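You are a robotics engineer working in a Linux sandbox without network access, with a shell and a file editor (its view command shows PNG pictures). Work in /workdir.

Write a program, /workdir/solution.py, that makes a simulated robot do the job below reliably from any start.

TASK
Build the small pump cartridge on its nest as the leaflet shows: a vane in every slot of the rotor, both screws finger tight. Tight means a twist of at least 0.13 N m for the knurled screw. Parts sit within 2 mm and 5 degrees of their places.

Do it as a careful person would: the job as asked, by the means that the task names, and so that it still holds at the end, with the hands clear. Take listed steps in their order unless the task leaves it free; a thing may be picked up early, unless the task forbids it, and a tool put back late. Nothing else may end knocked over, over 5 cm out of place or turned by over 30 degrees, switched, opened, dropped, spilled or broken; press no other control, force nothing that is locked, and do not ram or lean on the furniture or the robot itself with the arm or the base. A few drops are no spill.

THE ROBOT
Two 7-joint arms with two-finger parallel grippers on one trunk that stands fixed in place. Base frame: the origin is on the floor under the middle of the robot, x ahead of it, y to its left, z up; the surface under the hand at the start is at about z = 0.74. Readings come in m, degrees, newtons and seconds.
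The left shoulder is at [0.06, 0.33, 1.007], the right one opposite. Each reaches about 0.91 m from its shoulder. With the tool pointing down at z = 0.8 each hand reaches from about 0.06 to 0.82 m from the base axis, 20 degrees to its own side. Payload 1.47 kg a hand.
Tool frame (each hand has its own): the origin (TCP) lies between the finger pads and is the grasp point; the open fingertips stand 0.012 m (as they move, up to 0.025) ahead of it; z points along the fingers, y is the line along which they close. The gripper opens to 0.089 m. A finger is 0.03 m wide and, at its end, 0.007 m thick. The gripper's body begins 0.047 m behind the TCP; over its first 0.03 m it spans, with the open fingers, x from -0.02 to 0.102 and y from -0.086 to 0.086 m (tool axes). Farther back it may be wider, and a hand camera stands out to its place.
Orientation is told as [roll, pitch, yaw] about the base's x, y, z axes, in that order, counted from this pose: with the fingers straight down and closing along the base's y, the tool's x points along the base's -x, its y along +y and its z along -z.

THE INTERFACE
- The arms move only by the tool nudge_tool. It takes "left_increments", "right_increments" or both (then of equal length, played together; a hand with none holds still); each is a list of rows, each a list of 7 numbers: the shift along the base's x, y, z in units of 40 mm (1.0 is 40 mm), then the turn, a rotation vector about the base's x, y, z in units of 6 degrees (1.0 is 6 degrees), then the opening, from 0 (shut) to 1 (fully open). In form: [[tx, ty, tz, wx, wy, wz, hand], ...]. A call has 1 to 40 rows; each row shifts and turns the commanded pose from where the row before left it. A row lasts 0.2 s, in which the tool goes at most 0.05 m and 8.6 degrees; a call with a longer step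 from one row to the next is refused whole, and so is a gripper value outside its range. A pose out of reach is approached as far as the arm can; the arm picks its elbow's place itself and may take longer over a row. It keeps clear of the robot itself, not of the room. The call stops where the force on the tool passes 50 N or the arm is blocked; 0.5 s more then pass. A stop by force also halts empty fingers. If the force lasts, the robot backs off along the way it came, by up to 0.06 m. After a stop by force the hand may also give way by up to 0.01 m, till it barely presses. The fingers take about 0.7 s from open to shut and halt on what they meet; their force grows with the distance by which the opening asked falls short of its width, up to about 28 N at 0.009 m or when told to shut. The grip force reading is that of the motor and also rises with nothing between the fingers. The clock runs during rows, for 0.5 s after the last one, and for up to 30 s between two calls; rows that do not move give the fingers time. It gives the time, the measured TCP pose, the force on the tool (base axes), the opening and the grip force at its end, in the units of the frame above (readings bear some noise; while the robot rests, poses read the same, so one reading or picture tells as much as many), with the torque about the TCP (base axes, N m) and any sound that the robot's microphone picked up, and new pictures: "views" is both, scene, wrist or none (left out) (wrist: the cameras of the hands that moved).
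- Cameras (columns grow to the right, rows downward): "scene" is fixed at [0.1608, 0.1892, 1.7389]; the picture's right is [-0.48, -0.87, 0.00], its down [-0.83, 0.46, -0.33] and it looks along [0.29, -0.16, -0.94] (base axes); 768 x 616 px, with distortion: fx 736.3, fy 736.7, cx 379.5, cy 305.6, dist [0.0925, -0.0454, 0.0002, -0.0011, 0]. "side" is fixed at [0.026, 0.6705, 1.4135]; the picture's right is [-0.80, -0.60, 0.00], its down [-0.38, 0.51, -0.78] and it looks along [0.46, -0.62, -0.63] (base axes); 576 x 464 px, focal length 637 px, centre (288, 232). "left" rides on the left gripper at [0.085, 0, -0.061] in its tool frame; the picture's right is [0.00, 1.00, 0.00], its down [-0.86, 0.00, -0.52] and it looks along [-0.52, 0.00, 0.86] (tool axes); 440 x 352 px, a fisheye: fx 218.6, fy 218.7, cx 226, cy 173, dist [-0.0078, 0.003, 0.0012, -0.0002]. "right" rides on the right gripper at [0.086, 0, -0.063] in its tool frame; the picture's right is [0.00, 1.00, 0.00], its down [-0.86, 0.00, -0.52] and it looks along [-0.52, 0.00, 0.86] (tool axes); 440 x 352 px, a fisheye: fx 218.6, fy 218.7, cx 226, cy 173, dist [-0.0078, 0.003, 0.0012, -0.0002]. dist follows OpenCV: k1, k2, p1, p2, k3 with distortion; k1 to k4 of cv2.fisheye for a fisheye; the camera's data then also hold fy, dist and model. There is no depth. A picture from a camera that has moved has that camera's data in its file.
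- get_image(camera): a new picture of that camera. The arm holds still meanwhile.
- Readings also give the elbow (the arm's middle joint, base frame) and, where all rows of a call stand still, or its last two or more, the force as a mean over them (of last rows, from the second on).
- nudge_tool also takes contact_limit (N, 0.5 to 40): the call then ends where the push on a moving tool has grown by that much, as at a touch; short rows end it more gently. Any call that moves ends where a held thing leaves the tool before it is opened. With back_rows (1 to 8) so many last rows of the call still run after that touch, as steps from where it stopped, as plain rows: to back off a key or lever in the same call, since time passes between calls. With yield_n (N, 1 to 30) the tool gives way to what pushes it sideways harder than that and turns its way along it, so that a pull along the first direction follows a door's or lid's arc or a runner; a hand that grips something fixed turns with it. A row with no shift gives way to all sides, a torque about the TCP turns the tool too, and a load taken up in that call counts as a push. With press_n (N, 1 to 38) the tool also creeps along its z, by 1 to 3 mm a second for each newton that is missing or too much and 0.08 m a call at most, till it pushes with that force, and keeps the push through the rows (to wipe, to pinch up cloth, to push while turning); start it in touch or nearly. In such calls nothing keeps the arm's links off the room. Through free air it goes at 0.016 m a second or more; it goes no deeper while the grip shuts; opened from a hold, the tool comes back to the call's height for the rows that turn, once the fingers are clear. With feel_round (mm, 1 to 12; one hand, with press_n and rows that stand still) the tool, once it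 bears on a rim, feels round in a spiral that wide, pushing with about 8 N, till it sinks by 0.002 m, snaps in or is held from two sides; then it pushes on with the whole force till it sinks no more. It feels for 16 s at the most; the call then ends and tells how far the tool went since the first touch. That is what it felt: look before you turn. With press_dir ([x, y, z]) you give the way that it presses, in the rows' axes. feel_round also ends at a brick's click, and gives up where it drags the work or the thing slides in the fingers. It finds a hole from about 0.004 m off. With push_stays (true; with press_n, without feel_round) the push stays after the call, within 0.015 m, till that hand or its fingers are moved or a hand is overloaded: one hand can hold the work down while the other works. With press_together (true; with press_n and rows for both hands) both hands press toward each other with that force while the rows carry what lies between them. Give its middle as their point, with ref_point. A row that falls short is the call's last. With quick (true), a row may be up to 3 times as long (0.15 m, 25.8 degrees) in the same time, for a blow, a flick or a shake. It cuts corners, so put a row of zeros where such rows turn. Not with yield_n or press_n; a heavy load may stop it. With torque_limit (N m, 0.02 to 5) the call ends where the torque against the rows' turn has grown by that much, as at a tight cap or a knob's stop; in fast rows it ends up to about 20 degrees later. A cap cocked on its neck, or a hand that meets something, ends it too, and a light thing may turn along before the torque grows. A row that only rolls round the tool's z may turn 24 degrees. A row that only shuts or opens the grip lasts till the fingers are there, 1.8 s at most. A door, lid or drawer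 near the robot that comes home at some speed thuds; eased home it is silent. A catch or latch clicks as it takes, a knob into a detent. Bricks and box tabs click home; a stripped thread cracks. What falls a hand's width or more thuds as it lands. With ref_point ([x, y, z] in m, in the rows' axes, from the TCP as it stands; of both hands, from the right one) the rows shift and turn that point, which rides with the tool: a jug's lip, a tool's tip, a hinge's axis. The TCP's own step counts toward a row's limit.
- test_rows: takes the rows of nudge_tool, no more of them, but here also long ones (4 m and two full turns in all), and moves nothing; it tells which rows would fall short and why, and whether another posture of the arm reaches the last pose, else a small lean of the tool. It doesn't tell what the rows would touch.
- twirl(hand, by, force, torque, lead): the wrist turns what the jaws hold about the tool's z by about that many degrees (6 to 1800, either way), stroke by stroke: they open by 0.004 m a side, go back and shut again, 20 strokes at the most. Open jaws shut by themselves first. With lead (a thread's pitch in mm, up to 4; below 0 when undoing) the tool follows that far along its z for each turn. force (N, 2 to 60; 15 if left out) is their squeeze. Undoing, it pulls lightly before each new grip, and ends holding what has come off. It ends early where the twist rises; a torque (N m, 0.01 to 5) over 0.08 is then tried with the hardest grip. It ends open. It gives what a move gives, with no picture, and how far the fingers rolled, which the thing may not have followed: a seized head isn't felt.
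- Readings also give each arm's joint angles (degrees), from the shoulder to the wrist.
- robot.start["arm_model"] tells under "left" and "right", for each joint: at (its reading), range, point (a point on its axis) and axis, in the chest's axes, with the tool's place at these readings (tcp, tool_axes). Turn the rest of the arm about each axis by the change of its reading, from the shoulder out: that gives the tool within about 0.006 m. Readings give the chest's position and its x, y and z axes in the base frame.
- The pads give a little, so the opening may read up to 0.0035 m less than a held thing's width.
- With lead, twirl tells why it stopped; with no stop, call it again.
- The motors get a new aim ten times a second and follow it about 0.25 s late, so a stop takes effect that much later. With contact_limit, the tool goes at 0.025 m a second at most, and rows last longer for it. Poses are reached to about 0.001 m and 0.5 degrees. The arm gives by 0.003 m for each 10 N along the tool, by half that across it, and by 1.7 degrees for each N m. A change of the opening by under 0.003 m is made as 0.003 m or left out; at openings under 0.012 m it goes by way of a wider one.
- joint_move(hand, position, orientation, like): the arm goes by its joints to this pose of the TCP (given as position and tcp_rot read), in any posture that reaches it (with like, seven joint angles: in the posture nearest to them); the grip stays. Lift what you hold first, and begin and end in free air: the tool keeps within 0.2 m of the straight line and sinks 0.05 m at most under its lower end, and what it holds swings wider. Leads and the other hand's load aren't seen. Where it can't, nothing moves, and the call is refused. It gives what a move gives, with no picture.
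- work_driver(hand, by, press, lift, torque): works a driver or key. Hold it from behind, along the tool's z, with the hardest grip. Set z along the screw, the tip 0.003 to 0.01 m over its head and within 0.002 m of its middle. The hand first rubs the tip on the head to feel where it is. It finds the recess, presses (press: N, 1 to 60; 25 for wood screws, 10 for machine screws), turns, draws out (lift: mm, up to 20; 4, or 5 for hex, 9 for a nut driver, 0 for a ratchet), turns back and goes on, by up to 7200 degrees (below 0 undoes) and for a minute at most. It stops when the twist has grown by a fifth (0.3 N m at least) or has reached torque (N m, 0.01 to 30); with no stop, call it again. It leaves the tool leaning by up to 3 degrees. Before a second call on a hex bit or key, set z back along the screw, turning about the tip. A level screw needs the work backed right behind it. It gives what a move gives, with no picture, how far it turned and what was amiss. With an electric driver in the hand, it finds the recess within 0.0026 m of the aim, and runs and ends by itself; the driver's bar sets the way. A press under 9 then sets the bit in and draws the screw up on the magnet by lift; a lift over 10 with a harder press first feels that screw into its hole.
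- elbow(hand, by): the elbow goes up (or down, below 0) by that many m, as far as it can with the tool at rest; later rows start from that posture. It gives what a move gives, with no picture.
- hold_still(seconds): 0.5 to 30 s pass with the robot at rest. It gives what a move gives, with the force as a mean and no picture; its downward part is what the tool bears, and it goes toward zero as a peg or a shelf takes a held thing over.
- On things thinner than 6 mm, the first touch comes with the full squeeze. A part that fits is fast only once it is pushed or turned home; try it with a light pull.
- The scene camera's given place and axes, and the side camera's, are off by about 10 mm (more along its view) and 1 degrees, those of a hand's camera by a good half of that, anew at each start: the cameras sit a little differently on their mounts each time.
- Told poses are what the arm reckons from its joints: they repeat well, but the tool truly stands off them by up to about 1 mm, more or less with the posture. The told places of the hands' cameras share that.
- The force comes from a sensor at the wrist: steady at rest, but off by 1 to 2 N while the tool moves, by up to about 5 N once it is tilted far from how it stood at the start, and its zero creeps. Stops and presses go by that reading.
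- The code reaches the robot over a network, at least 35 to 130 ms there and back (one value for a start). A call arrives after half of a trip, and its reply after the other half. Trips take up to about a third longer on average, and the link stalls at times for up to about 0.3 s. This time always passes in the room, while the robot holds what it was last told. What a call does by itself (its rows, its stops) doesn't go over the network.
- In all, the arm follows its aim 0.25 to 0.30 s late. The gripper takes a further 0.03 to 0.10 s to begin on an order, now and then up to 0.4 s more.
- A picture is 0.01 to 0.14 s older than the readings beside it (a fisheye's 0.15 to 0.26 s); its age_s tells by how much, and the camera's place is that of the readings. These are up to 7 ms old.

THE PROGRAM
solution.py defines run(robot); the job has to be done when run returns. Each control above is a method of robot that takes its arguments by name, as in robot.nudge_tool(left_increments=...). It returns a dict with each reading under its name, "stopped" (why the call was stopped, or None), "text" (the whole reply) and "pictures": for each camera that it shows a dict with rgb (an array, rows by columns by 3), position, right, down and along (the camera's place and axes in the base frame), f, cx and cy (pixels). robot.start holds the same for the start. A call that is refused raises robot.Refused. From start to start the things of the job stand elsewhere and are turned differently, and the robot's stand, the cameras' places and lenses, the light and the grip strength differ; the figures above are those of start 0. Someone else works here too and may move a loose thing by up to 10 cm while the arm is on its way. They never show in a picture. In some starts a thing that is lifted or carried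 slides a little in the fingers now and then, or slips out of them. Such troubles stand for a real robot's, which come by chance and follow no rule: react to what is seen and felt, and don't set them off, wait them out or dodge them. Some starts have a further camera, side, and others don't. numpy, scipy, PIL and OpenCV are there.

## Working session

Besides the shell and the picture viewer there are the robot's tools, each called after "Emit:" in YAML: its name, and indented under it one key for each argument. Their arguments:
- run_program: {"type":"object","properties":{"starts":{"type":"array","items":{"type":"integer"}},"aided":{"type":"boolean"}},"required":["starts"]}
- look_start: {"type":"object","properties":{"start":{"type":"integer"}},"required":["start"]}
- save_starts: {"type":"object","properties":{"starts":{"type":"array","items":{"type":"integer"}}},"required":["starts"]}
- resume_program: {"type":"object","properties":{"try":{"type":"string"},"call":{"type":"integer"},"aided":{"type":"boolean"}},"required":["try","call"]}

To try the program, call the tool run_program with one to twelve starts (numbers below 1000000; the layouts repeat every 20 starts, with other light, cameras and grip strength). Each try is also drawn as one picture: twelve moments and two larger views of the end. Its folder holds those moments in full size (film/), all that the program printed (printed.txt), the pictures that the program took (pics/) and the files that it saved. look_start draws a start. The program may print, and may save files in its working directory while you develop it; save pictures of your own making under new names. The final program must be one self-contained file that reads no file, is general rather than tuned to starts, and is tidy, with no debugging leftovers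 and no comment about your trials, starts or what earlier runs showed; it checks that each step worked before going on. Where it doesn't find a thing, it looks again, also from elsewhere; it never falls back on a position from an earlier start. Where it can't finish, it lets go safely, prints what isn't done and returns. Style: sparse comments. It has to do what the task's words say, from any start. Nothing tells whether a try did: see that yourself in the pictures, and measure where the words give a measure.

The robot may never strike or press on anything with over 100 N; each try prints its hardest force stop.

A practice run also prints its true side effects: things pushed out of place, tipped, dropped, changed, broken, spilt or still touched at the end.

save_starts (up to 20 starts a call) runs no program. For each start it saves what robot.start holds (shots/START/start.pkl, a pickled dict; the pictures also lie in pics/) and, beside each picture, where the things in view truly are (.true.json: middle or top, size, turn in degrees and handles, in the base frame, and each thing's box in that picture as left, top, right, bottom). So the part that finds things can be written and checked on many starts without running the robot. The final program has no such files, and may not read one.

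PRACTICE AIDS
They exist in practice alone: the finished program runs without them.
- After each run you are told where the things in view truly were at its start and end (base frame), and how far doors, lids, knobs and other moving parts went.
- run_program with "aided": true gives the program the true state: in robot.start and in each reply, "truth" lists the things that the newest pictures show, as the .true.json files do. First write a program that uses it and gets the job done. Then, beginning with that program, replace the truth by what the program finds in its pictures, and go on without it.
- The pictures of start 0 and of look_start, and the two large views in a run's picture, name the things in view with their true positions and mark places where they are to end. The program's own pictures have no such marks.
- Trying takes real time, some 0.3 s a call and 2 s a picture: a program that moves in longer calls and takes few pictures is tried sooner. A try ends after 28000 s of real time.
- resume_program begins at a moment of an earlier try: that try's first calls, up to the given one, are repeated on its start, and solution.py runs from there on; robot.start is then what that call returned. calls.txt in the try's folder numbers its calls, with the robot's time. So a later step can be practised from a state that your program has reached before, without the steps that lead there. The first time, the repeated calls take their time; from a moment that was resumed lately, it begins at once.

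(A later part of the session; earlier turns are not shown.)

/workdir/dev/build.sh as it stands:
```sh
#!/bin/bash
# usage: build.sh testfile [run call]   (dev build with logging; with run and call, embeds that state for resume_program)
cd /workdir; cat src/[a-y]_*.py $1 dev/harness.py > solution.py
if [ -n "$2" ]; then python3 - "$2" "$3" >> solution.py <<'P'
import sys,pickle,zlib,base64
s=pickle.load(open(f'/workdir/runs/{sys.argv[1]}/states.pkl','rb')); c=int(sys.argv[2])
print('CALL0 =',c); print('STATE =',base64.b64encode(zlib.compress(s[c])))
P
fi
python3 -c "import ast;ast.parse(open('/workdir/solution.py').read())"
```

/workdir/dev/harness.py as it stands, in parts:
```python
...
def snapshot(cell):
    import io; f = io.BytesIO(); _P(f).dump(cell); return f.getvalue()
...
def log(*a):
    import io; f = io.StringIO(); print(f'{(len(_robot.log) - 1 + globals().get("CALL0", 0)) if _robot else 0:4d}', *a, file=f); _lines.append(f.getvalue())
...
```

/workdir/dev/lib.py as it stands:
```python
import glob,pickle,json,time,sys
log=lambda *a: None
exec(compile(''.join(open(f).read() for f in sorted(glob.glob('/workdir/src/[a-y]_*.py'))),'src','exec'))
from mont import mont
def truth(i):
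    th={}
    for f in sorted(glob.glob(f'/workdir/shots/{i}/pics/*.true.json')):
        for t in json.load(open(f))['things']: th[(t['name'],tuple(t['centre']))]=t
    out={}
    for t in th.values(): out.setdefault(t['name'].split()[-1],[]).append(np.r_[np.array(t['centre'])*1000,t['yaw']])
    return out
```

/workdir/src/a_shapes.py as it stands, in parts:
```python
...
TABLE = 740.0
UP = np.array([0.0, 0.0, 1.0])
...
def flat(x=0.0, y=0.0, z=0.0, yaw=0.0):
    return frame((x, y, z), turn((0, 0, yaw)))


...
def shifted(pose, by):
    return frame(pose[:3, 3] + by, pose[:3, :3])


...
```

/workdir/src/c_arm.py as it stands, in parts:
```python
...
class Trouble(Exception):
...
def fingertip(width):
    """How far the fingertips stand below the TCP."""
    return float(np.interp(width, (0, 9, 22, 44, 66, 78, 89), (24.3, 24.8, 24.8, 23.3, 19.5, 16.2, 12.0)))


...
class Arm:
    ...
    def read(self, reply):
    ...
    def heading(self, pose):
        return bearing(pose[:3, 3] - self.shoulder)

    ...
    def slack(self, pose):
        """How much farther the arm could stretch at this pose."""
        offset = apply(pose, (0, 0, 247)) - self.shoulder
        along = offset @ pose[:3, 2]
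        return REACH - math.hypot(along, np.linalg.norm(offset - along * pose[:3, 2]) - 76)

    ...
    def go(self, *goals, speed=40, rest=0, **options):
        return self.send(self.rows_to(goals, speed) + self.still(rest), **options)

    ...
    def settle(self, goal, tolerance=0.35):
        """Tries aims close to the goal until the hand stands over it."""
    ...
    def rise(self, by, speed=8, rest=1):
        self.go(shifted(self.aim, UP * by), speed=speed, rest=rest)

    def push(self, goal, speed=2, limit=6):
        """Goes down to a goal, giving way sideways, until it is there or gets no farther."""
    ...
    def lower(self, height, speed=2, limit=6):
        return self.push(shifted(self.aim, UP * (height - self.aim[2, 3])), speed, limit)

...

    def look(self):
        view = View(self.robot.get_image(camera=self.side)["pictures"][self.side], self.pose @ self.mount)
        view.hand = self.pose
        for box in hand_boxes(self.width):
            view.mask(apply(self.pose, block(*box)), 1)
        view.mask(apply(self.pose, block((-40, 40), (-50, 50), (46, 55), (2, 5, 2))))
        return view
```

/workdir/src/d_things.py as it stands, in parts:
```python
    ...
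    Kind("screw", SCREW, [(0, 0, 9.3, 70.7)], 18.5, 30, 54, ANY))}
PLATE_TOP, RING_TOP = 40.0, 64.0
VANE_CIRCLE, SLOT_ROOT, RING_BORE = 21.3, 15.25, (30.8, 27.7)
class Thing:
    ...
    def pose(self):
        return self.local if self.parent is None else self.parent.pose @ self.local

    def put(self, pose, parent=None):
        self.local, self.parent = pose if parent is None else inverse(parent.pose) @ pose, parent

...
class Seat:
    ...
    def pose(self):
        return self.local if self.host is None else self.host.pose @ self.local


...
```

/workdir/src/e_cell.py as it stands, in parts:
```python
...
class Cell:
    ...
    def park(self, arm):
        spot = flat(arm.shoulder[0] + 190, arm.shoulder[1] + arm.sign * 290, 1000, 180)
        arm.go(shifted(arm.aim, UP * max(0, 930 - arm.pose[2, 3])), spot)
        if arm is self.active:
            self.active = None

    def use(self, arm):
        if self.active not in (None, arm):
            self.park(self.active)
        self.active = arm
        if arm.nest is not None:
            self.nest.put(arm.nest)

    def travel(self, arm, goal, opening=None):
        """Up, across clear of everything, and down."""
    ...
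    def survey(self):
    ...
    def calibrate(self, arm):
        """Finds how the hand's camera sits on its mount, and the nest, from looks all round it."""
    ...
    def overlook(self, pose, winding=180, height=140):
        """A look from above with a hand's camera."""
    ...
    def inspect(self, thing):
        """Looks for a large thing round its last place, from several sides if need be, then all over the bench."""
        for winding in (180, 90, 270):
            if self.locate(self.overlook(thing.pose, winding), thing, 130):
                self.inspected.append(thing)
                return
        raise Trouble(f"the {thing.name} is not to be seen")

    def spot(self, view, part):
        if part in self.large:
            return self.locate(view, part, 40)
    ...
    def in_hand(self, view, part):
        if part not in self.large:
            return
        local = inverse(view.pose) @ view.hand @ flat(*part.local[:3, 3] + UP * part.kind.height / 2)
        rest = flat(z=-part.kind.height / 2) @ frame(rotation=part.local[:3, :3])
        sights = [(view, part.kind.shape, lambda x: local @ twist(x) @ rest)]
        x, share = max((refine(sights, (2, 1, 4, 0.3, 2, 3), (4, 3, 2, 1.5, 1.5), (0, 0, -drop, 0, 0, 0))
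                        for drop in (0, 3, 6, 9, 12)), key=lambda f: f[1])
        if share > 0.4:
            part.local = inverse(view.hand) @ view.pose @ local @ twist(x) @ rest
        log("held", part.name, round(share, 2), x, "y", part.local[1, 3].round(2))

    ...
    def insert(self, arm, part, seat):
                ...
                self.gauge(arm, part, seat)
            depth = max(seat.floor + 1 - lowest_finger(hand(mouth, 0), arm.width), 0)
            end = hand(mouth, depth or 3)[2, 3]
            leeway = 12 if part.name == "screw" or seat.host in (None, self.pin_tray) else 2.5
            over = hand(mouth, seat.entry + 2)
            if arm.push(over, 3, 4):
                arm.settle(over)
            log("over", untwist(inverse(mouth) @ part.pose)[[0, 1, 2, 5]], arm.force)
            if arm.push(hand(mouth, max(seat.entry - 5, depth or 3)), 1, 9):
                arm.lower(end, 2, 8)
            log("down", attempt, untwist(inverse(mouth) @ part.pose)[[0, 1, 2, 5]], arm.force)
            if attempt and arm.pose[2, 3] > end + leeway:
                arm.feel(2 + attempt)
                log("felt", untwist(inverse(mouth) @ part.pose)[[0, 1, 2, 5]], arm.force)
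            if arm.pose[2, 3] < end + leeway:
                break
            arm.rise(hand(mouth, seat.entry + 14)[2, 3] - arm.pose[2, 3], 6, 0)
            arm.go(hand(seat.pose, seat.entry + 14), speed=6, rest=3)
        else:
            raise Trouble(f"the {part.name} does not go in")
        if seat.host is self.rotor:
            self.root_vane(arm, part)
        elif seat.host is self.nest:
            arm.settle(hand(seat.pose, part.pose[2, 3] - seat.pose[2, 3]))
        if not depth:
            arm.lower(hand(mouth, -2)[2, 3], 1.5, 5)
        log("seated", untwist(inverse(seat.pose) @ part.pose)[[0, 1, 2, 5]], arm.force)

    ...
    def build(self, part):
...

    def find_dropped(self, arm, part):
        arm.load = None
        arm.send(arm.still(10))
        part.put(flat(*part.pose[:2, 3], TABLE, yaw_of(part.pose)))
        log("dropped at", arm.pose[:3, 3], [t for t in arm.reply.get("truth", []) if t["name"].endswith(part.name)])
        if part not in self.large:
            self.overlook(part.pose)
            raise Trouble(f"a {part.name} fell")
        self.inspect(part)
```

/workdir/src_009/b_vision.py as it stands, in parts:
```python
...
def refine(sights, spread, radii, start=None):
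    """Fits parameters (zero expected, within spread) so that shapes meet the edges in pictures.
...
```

```bash
cd /workdir; sed -n 3,104p runs/011_start15/log.txt | cut -c1-170; cat dev/logs.py dev/sheet.py
```

```text
  17 mount [-7.97  4.72  0.07 -0.28  0.46 -0.06] nest [649.81  99.55  90.08] 0.87 [0.19 0.1  0.15 0.02 0.03 0.02]
  32 mount [ 3.68 -0.14  3.37 -0.16 -0.38  0.31] nest [649.7  100.52  89.88] 0.88 [0.05 0.1  0.22 0.02 0.02 0.02]
  32 # fit_part plate t None
  32 plan plate ('left', 5.0, 120, 0, 0, 20.0, 8.7, 235, 231)
  34 locate plate [0.64, 0.16, 0.16] [0.73, 0.16, 0.12] [2.88 3.78 1.13]
  38 grip 84.0 [-0.3  0.1  0.7] [-0.03 -0.64 -0.29 -0.1   0.   -0.13]
  40 held plate 0.77 [ 1.98  0.06 -1.08 -0.13 -0.65 -0.01] y 0.04
  42 held plate 0.8 [ 0.18  0.01 -0.12 -0.05 -0.2  -0.1 ] y 0.04
  45 over [-0.06  0.32 46.77 -0.17] [ 0.5  0.5 -4.4]
  47 down 0 [ 0.07  0.4   5.56 -0.16] [-2.6  0.5  0.1]
  50 held plate 0.83 [ 0.05 -0.03 -0.01 -0.03 -0.08 -0.12] y 0.01
  56 over [-0.36  0.2  47.75  0.12] [-0.3 -0.2 -4.1]
  58 down 1 [0.14 1.1  4.15 0.12] [ 0.  -0.6 -4.6]
  64 seated [-0.06  0.3  -0.65  0.22] [-0.2 -0.7 -4.5]
  67 measure plate 0.75 [ 0.83 -0.69  0.44] [ 0.83 -0.69  0.44]
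  67 truth [('plate', [0.65, 0.1, 0.77], 90.0, 0)]
  67 # fit_part dowel t None
  70 locate pin tray [0.87] [0.97] [3.57 2.49 1.6 ]
  70 plan dowel ('right', 19.2, -20, 0, 12, 15.4, 11.8, 167, 207)
  72 measure pin tray 1.0 [-0.14  0.14 -0.13] 
  72 measure dowel 0.45 [ 0.45 -0.06  0.  ] 
  75 grip 6.0 [-0.1  0.2  0.2] [-0.06  0.82 -0.17  0.09 -0.1   0.02]
  78 measure plate 0.83 [-0.17  0.37 -0.58] [ 0.65 -0.32 -0.14]
  80    push [1.03 0.04 4.1 ] [0.1 0.  0.9] [0.   0.01 0.  ]
  81    push [ 0.12 -0.26  4.  ] [0.2 0.  0.6] [-0.02  0.    0.  ]
  82    push [0.39 0.04 4.  ] [0.1 0.1 0.7] [ 0.   -0.01  0.  ]
  82 gauge 0.001475566647513915
  88 over [ 0.13 -0.35 10.2   0.05] [-0.3  0.   0.3]
  90 down 0 [0.37 0.09 2.7  0.05] [0.3 0.1 0.1]
  91 seated [ 0.13 -0.35  0.    0.05] [-1.  -0.9  3. ]
  94 measure dowel 0.61 [0.07 0.22 0.  ] [  0.51  34.92 119.86]
  94 measure plate 0.84 [0.15 0.04 0.15] [ 0.8  -0.29  0.01]
  94 truth [('dowel', [0.615, 0.1, 0.797], -151.0, 0)]
  94 # fit_part dowel t None
  94 plan dowel ('right', 22.9, 0, 0, 12, 7.8, 9.1, 145, 184)
  96 measure pin tray 0.92 [ 0.48  0.39 -0.28] 
  96 measure dowel 0.64 [-0.29 -0.3  -0.  ] 
  99 grip 6.0 [ 0.  -0.1  0.3] [ 0.17 -0.31  0.28  0.04  0.1  -0.19]
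 102 measure plate 0.91 [ 0.17 -0.7   0.5 ] [ 0.97 -0.98  0.51]
 104    push [0.31 0.44 4.1 ] [ 0.1 -0.1  0.6] [-0.01  0.02  0.  ]
 105    push [-0.4   0.35  4.  ] [0.5 0.2 0.8] [-0.04  0.05 -0.01]
 106    push [-0.46  0.32  4.  ] [0.2 0.2 0.7] [-0.03  0.02 -0.01]
 106 gauge 0.009717849179196492
 108 over [ 0.05 -0.31 10.9   0.15] [ 0.2  0.1 -0.1]
 110 down 0 [-0.37  0.12  7.31  0.15] [-2.3 -1.7  5.5]
 113 measure plate 0.81 [0.23 0.01 0.46] [ 1.19 -0.97  0.97]
 115    push [-0.1   0.35  3.69] [0.1 0.3 0.8] [-0.03  0.01 -0.01]
 116    push [0.19 0.41 3.69] [ 0.  -0.3  0.8] [0.   0.01 0.  ]
 117 gauge -0.300228023876457
 119 over [-0.12  0.22 11.58  0.2 ] [ 0.2 -0.1  0.4]
 121 down 1 [-0.2   0.37  6.98  0.18] [-2.  -1.3  5.3]
 122 felt [ 0.74  0.72 -0.48  0.15] [ 0.3 -0.1  1.4]
 123 seated [ 0.51  0.68 -0.57  0.15] [-0.6 -0.4  3.2]
 126 measure dowel 0.77 [0.73 0.54 0.  ] [  0.95 -35.92 120.97]
 126 measure plate 0.84 [-0.38  0.45 -1.47] [ 0.81 -0.53 -0.5 ]
 126 truth [('dowel', [0.685, 0.1, 0.797], -148.0, 0)]
 126 # fit_part ring t None
 126 plan ring ('left', 10.5, 120, 0, 0, 9.0, 9.0, 124, 51)
 129 locate ring [0.71, 0.22, 0.09] [0.82, 0.14, 0.13] [2.73 6.07 0.79]
 129 plan ring ('left', 8.5, -60, 0, 0, 9.0, 9.0, 304, 231)
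 131 locate ring [0.84, 0.25, 0.1] [0.73, 0.1, 0.12] [-0.24  0.54 -0.02]
 135 grip 83.6 [1.5 1.3 0.2] [ 0.34  0.62 -0.19  0.1  -0.1   0.26]
 137 held ring 0.71 [ 0.25  0.54 -0.32  0.08 -0.8  -0.01] y 0.55
 139 held ring 0.79 [-0.6  -0.32  1.15  0.02 -0.19  0.33] y 0.23
 143 over [ 0.06 -0.3  47.04 -0.01] [ 0.3  0.4 -5.1]
 145 down 0 [-0.07  0.39  2.94  0.1 ] [ 0.2  1.2 -4.8]
 149    push [ 1.12 -0.08  3.24] [-0.3 -0.5  0.3] [-0.08  0.02  0.01]
 150    push [1.05 0.18 2.94] [-0.3 -0.5  0.8] [-0.1   0.02  0.01]
 151    push [1.19 0.14 3.04] [-0.2 -0.3  0.5] [-0.1   0.05  0.02]
 151 seated [ 0.12  0.55  1.04 -0.01] [ 0.3  1.  -4.3]
 154 measure ring 0.72 [-0.06  0.62 -0.12] [  0.05  -0.62 179.38]
 154 truth [('plate', [0.65, 0.1, 0.77], 89.0, 0), ('ring', [0.65, 0.1, 0.792], 89.0, 0)]
 154 # fit_part rotor t None
 154 plan rotor ('left', 6.1, 126, 0, 0, 20.0, 6.0, 151, 165)
 156 locate rotor [0.61, 0.14, 0.13] [0.75, 0.15, 0.19] [ 0.36  3.89 -0.17]
 159 grip 53.2 [1.2 0.3 0.3] [-1.07  0.36  0.15 -0.1  -0.    0.07]
 161 held rotor 0.75 [ 1.53  0.13 -0.66 -0.09 -0.47 -0.48] y 0.11
 163 held rotor 0.76 [ 1.06 -0.14 -0.86 -0.02 -0.71  0.07] y -0.04
 163 measure ring 0.54 [ 0.48 -0.35 -0.08] [ -0.42  -0.27 179.3 ]
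 169 over [-0.2   0.39 25.72  0.04] [ 0.4  0.2 -2.5]
 171    push [-0.3   0.95  7.89] [ 1.9 -1.2 -3.3] [-0.12  0.07  0.  ]
 172    push [-0.53  1.09  7.89] [ 2.2 -1.5 -3.7] [-0.09  0.08 -0.01]
 172 down 0 [ 0.05  1.16 20.42  0.04] [ 0.6  0.7 -2. ]
 175 held rotor 0.79 [ 0.44  0.07 -0.2  -0.03  2.94  0.01] y 0.03
 175 measure ring 0.51 [ 0.05 -0.19  0.11] [ -0.47  -0.08 179.4 ]
 177 over [ 0.25 -0.47 27.3   0.16] [ 0.1  0.3 -2.8]
 179    push [-0.15  0.56  8.14] [ 1.5 -0.4 -2.6] [-0.08  0.01  0.02]
 180    push [-0.33  0.61  8.14] [ 1.3 -0.3 -3. ] [-0.11 -0.01  0.02]
 180 down 1 [ 0.02  0.3  20.8   0.16] [ 0.4  0.7 -2.1]
 181 felt [-1.55  2.72 11.65 -0.05] [ 1.2  0.9 -1.9]
 187 seated [ 0.93 -1.14 11.7  -0.25] [-8.5  7.   0.7]
 189 stuck 53.199999999999996
 195 measure rotor 0.86 [0.41 0.15 0.14] [  0.29  -1.02 -67.86]
 195 truth [('plate', [0.65, 0.099, 0.77], 89.0, 0), ('ring', [0.65, 0.099, 0.792], 89.0, 0), ('rotor', [0.65, 0.1, 0.792], -50.0, 0)]
 195 # fit_part vane t None
 197 locate vane tray [0.97] [1.0] [ 3.85  3.04 -1.26]
 197 plan vane ('left', 11.4, 0, 0, 0, 7.1, 5.2, 203, 113)
 199 measure vane tray 0.97 [0.22 0.01 0.03] 
 199 measure vane 0.55 [-0.36  0.14 -0.15] 
 202 grip 3.6 [0.6 0.4 0.2] [ 0.42  0.43 -0.22 -0.2   0.1  -0.13]
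 205 measure rotor 0.77 [-0.8  -0.08  0.05] [ -0.08  -0.31 -67.81]
 205 measure ring 0.7 [ 0.34 -0.08 -0.79] [ -0.8   -0.   178.61]
from lib import *
np.set_printoptions(suppress=True, linewidth=200, precision=2)
def load(run):
    L=pickle.load(open(f'/workdir/runs/{run}/log.pkl','rb'))
    return L
def pic(rep,c):
    p=dict(rep['pictures'][c]); p['rgb']=cv2.imdecode(np.frombuffer(p['rgb'],np.uint8),1); return p
def pose_of(rep,side):
    return frame(1000*np.array(rep[side+'_position']),Rotation.from_euler('xyz',rep[side+'_tcp_rot'],degrees=True).as_matrix())
import re
def mounts(run,L):
    out={}; nests={}
    for line in open(next(f for f in (f'/workdir/runs/{run}/log.txt',f'/workdir/runs/{run}/printed.txt') if glob.glob(f))):
        m=re.match(r'\s*(\d+) mount \[(.*?)\] nest \[(.*?)\]',line)
        if m:
            side=L[int(m[1])][1]['camera']; x=np.array(m[2].split(),float)
            out[side]=inverse(pose_of(L[0][2],side))@View(pic(L[0][2],side)).told@twist(x); n=np.array(m[3].split(),float); nests[side]=flat(n[0],n[1],TABLE,n[2])
    return out,nests
def view_at(L,i,M):
    side=L[i][1]['camera']; j=i
    while side+'_position' not in L[j][2]: j-=1
    h=pose_of(L[j][2],side); v=View(pic(L[i][2],side),h@M[side]); v.hand=h; v.side=side; v.width=1000*L[j][2][side+'_gripper_width']; v.reply=L[j][2]
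    for box in hand_boxes(v.width): v.mask(apply(h,block(*box)),1)
    v.mask(apply(h,block((-40,40),(-50,50),(46,55),(2,5,2))))
    return v
def draw(v,shape,pose,scale=3,colour=(0,255,0),im=None):
    if im is None: im=cv2.resize(np.clip(v.rgb[...,::-1],0,255).astype(np.uint8),None,fx=scale,fy=scale,interpolation=cv2.INTER_CUBIC)
    e=shape.seen_from(apply(inverse(pose),v.pose[:3,3])); p=v.project(apply(pose,e[:,:3])); p=p[v.shows(p)]
    for q in (p+0.5)*scale-0.5: cv2.circle(im,(int(round(q[0])),int(round(q[1]))),1,colour,-1)
    return im
from logs import *
# usage: sheet.py run out cols scale [crop x0 y0 x1 y1] calls...
run,out,cols,scale=sys.argv[1:5]; rest=sys.argv[5:]; box=None
if rest and rest[0]=='crop': box=list(map(int,rest[1:5])); rest=rest[5:]
L=load(run); calls=[]
for a in rest:
    if '-' in a: lo,hi=map(int,a.split('-')); calls+=[i for i in range(lo,min(hi+1,len(L)))]
    else: calls.append(int(a))
ims=[];lab=[]
for i in calls:
    for c in L[i][2]['pictures']:
        a=np.ascontiguousarray(pic(L[i][2],c)['rgb'][...,::-1])
        if box and c in('left','right'): a=a[box[1]:box[3],box[0]:box[2]]
        elif c=='scene': a=cv2.resize(a,(440,352),interpolation=cv2.INTER_AREA)
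        ims.append(a);lab.append(f'{i} {c}')
mont(ims,out,int(cols),float(scale),lab)
```

```bash
cd /workdir/dev; cat slides.py; python3 slides.py 009_start0 009_start7 011_start0 011_start7 2>&1 | cut -c1-200 | head -70; ls ../runs; python3 sheet.py 011_start7 ../v/a.png 2 2 145 152
```

```text
from logs import *
for run in sys.argv[1:]:
    L=load(run); print('==',run); prev={}; 
    for i,(n,kw,r) in enumerate(L):
        if 'left_position' not in r or not r.get('truth'): continue
        for s in('left','right'):
            h=pose_of(r,s); w=r[s+'_gripper_width']*1000
            if r.get('stopped') and 'as was asked' not in r['stopped'] and s+'_increments' in kw: print(i,r['time'],s,'STOP',r['stopped'][:60],h[:3,3])
            if r[s+'_gripper_force']>12 and w>2:
                c=[(np.linalg.norm(apply(inverse(h),np.array(t['centre'])*1000)-(0,0,-30)),k) for k,t in enumerate(r['truth'])]
                d,k=min(c); t=r['truth'][k]
                if d>40: continue
                q=np.r_[apply(inverse(h),np.array(t['centre'])*1000),t['tilt'],wrap(t['yaw']-yaw_of(h))]
                if s not in prev: prev[s]=q; t0=r['time']; 
                elif np.abs(q-prev[s])[:4].max()>1.9 or (abs(wrap(q[4]-prev[s][4]))>2.5 and 'dowel' not in t['name']):
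                    print(i,r['time'],round(r['time']-t0,1),s,t['name'],prev[s],'->',q,'z',h[2,3]); prev[s]=q
            else: prev.pop(s,None)
== 009_start0
106 228.4 7.1 left small cam ring [-0.04 -0.79 -4.5   0.   99.7 ] -> [  0.15  -0.47  -4.01   2.   100.2 ] z 856.0
112 240.7 19.4 left outlet plate [  0.15  -0.47  -4.01   2.   100.2 ] -> [ -0.36  -0.98 -26.3    0.   -80.3 ] z 796.3
130 269.9 10.0 left slotted rotor [ -0.18   0.54 -20.4    0.   -53.8 ] -> [  0.17   1.09 -20.1    4.   -53.6 ] z 835.0999999999999
134 274.0 14.1 left slotted rotor [  0.17   1.09 -20.1    4.   -53.6 ] -> [ -0.14  -0.01 -20.61   1.   -53.1 ] z 838.6
144 287.8 27.9 left slotted rotor [ -0.14  -0.01 -20.61   1.   -53.1 ] -> [ -0.7    0.78 -20.3    4.   -53.1 ] z 835.3000000000001
150 295.2 35.3 left slotted rotor [ -0.7    0.78 -20.3    4.   -53.1 ] -> [  0.13   0.07 -20.18   0.   -53.1 ] z 839.0
156 303.0 43.1 left slotted rotor [  0.13   0.07 -20.18   0.   -53.1 ] -> [  0.24   0.13 -19.99   2.   -53.1 ] z 835.8
498 781.5 7.9 left small vane [  8.25  -0.75 -22.5    0.     0.2 ] -> [  1.04  -0.3  -35.8   90.    55.7 ] z 841.8
502 786.9 13.3 left small vane [  1.04  -0.3  -35.8   90.    55.7 ] -> [  7.23  -1.07 -22.7    0.    -0.3 ] z 853.7
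504 789.0 15.4 left small vane [  7.23  -1.07 -22.7    0.    -0.3 ] -> [  2.3   -0.64 -36.    90.    55.7 ] z 842.0
515 802.5 28.9 left small vane [  2.3   -0.64 -36.    90.    55.7 ] -> [  8.02  -0.61 -22.9    0.    -0.3 ] z 852.9
517 804.5 30.9 left small vane [  8.02  -0.61 -22.9    0.    -0.3 ] -> [  1.57  -0.53 -35.7   90.    55.7 ] z 841.7
521 809.9 36.3 left small vane [  1.57  -0.53 -35.7   90.    55.7 ] -> [  7.89  -1.31 -22.5    0.    -0.3 ] z 853.5
523 811.9 38.3 left small vane [  7.89  -1.31 -22.5    0.    -0.3 ] -> [  2.11  -0.27 -35.6   90.    55.2 ] z 841.6
532 822.6 49.0 left small vane [  2.11  -0.27 -35.6   90.    55.2 ] -> [  7.89  -0.78 -22.4    0.     0.2 ] z 853.4000000000001
588 908.6 8.1 left small vane [  -8.1     0.48  -26.54    1.   -179.3 ] -> [  -7.38   -0.44  -28.71    0.   -179.6 ] z 855.6
628 964.6 8.3 left inlet cover [ -1.12  -0.27 -24.6    0.   100.3 ] -> [ -1.46   0.8  -24.99   4.   100.  ] z 868.0
== 009_start7
100 229.8 8.0 left small cam ring [  0.49  -0.51  -5.1    0.   129.9 ] -> [ -0.08   0.56  -7.2    1.   126.  ] z 843.1999999999999
107 242.1 20.3 left outlet plate [ -0.08   0.56  -7.2    1.   126.  ] -> [  0.14   0.77 -29.51   0.   130.  ] z 799.5
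128 270.9 13.1 left small cam ring [   1.02   -0.34  -21.1     0.   -162.3 ] -> [  0.31  -0.76 -36.8    0.    13.2 ] z 828.8
== 011_start0
125 267.1 18.8 left outlet plate [-0.76 -0.8  -4.8   0.   99.5 ] -> [  0.04  -1.26 -28.8    0.   -79.7 ] z 798.8
128 270.8 22.5 left outlet plate [  0.04  -1.26 -28.8    0.   -79.7 ] -> [ -0.55  -0.26 -26.6    0.   -79.7 ] z 796.6
146 301.6 12.7 left small cam ring [ -1.23   0.24 -20.6    0.   -53.8 ] -> [ -2.25   0.55 -34.62   0.   -54.2 ] z 826.6
253 489.3 2.1 left small vane [  -1.19    1.04  -23.1     1.   -180.  ] -> [  -1.      0.94  -33.      1.   -180.  ] z 800.0
365 703.8 1.7 right inlet cover [-34.48  -9.83 -44.3    0.   -30.1 ] -> [-34.03  -9.33 -41.54   0.   -30.1 ] z 858.6
381 742.8 1.8 right inlet cover [ -23.74  -25.3   -46.08    0.   -180.  ] -> [ -24.05  -25.57  -42.07    0.   -179.  ] z 859.1999999999999
== 011_start7
79 173.4 2.1 right short dowel [  0.16   0.27 -25.     0.   179.5 ] -> [ -0.05   0.05 -27.1    1.   179.5 ] z 825.0999999999999
113 233.3 16.4 left outlet plate [ 0.15 -0.12 -4.8   0.   90.2 ] -> [ -0.71   0.99 -28.51   0.    90.6 ] z 798.5
133 262.5 10.6 left slotted rotor [ -0.56  -0.23 -20.9    0.   -53.5 ] -> [  0.23  -0.07 -20.6    5.   -53.9 ] z 833.6
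135 265.2 13.3 left small cam ring [  0.23  -0.07 -20.6    5.   -53.9 ] -> [  0.22   0.71 -35.5    0.   126.  ] z 827.5
149 287.0 left STOP stopped in row 13 (left hand): the held thing left the tool; [559.4 -23.9 877.8]
002_start0
003_start0
004_start0
004_start14
004_start15
004_start7
005_start0
005_start7
006_start0
007_start0
008_start0
008_start7
009_start0
009_start14
009_start15
009_start7
010_start15
011_start0
011_start14
011_start15
011_start7
012_start0
```

View /workdir/v/a.png

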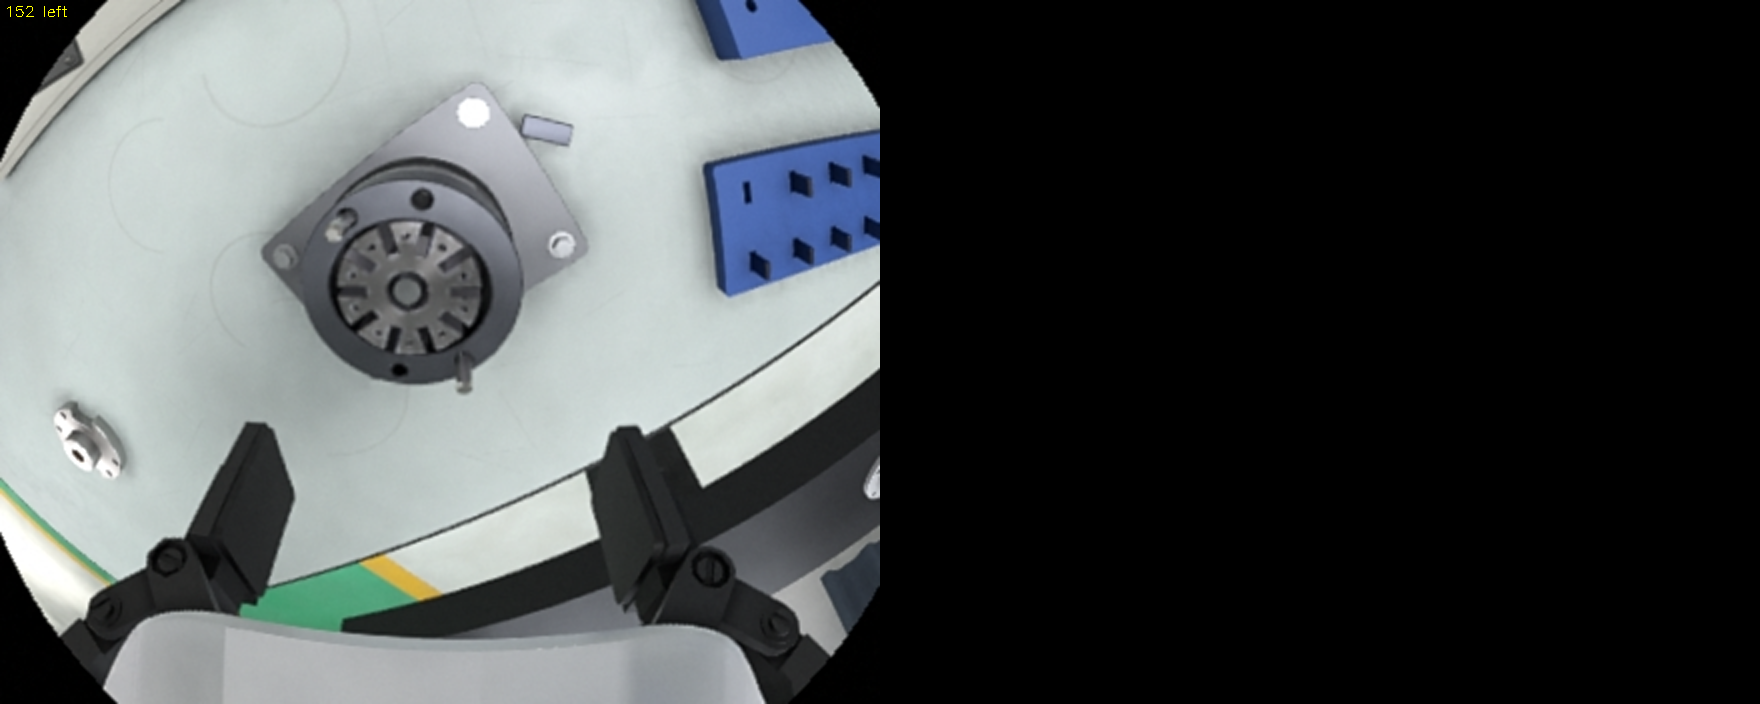

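```bash
cd /workdir; ls runs/011_start7/pics | tail -8; cd dev; python3 sheet.py 011_start7 ../v/b.png 2 2 141-152
```

```text
169_left.json
169_left.png
171_left.json
171_left.png
173_left.json
173_left.png
182_left.json
182_left.png
```

```bash
cd /workdir; python3 - <<'E'
import re
p='src/e_cell.py'; s=open(p).read()
s=s.replace("refine(sights, (2, 1, 4, 0.3, 2, 3), (4","refine(sights, (0.04, 1, 4, 0.3, 2, 3), (4")
s=s.replace("""            if arm.push(hand(mouth, max(seat.entry - 5, depth or 3)), 1, 9):
                arm.lower(end, 2, 8)
""","""            if part is self.rotor and arm.push(hand(mouth, seat.entry - 2), 1, 9):
                mouth = seat.pose
            if arm.push(hand(mouth, max(seat.entry - 5, depth or 3)), 1, 9):
                arm.lower(end, 2, 8)
""")
s=s.replace("""        elif seat.host is self.nest:
            arm.settle(""","""        elif seat.host is self.nest and part is not self.rotor and not attempt:
            arm.settle(""")
s=s.replace("""    def find_dropped(self""","""    def tighten(self, screw):
        arm = max(self.arms, key=lambda arm: min(arm.slack(shifted(screw.pose, UP * 100)), 25) + (arm is self.active))
        self.use(arm)
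        kind = screw.kind

        def hand(tip):
            return flat(*screw.pose[:2, 3], TABLE + tip + fingertip(kind.width), arm.heading(screw.pose) + 180)

        def twirl(by, tip):
            self.travel(arm, hand(SCREW_TOP + 16), kind.opening)
            if not arm.push(hand(tip), 3, 4):
                raise Trouble("the fingers met something at a screw")
            stopped = arm.twirl(by, TIGHT)
            log("twirl", arm.reply["fingers rolled"], stopped)
            arm.rise(20, 10)
            return stopped

        for _ in range(5):
            if twirl(1080, SCREW_TOP - 8.5):
                break
        self.travel(arm, hand(SCREW_TOP + 14), 0.001)
        arm.go(hand(SCREW_TOP - 5), speed=1, contact_limit=3)
        log("head top", arm.pose[2, 3] - fingertip(0) - TABLE)
        arm.rise(12)

    def find_dropped(self""")
s=s.replace("""            self.overlook(part.pose)
            raise Trouble(f"a {part.name} fell")
""","""            for winding in (180, 90, 270):
                self.overlook(part.pose, winding)
            log("fell", [(t["centre"], t["yaw"], t["tilt"]) for t in self.robot.hold_still(seconds=1).get("truth", []) if t["tilt"] > 8])
            self.park(self.active)
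            self.robot.get_image(camera="scene")
            part.put(flat(0, 0, 0))
            raise Trouble(f"a {part.name} fell")
""")
open(p,'w').write(s)
p='src/d_things.py'; s=open(p).read()
s=s.replace("PLATE_TOP, RING_TOP = 40.0, 64.0","PLATE_TOP, RING_TOP, SCREW_TOP = 40.0, 64.0, 106.3\nTIGHT = 0.2")
open(p,'w').write(s)
p='src/c_arm.py'; s=open(p).read()
s=s.replace("""    def look(self):""","""    def twirl(self, by, torque):
        self.read(self.robot.twirl(hand=self.side, by=by, force=15, torque=torque, lead=math.copysign(1.0, by)))
        self.aim, self.readings, self.opening = self.pose, 1, self.width
        return self.reply["stopped"]

    def look(self):""")
open(p,'w').write(s)
E
cat > dev/x4.py <<'E'

def run(robot):
    c = Cell(robot)
    for a in c.arms: c.park(a)
    c.survey()
    for a in c.arms[::-1]: c.calibrate(a)
    for p in [c.plate, *c.dowels, c.ring, c.rotor, *c.vanes, c.cover, *c.screws]:
        try: c.build(p)
        except Trouble as e:
            log('TROUBLE gave up', e)
            if 'fell' not in str(e): raise
    for p in c.screws:
        if p in c.fitted and len(c.fitted) == 18 and globals().get('TIGHTEN'): c.tighten(p)
    c.park(c.active)
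    _robot.states[len(_robot.log) - 1] = snapshot(c); log('# end')
E
dev/build.sh dev/x4.py
```

```text
(no output)
```

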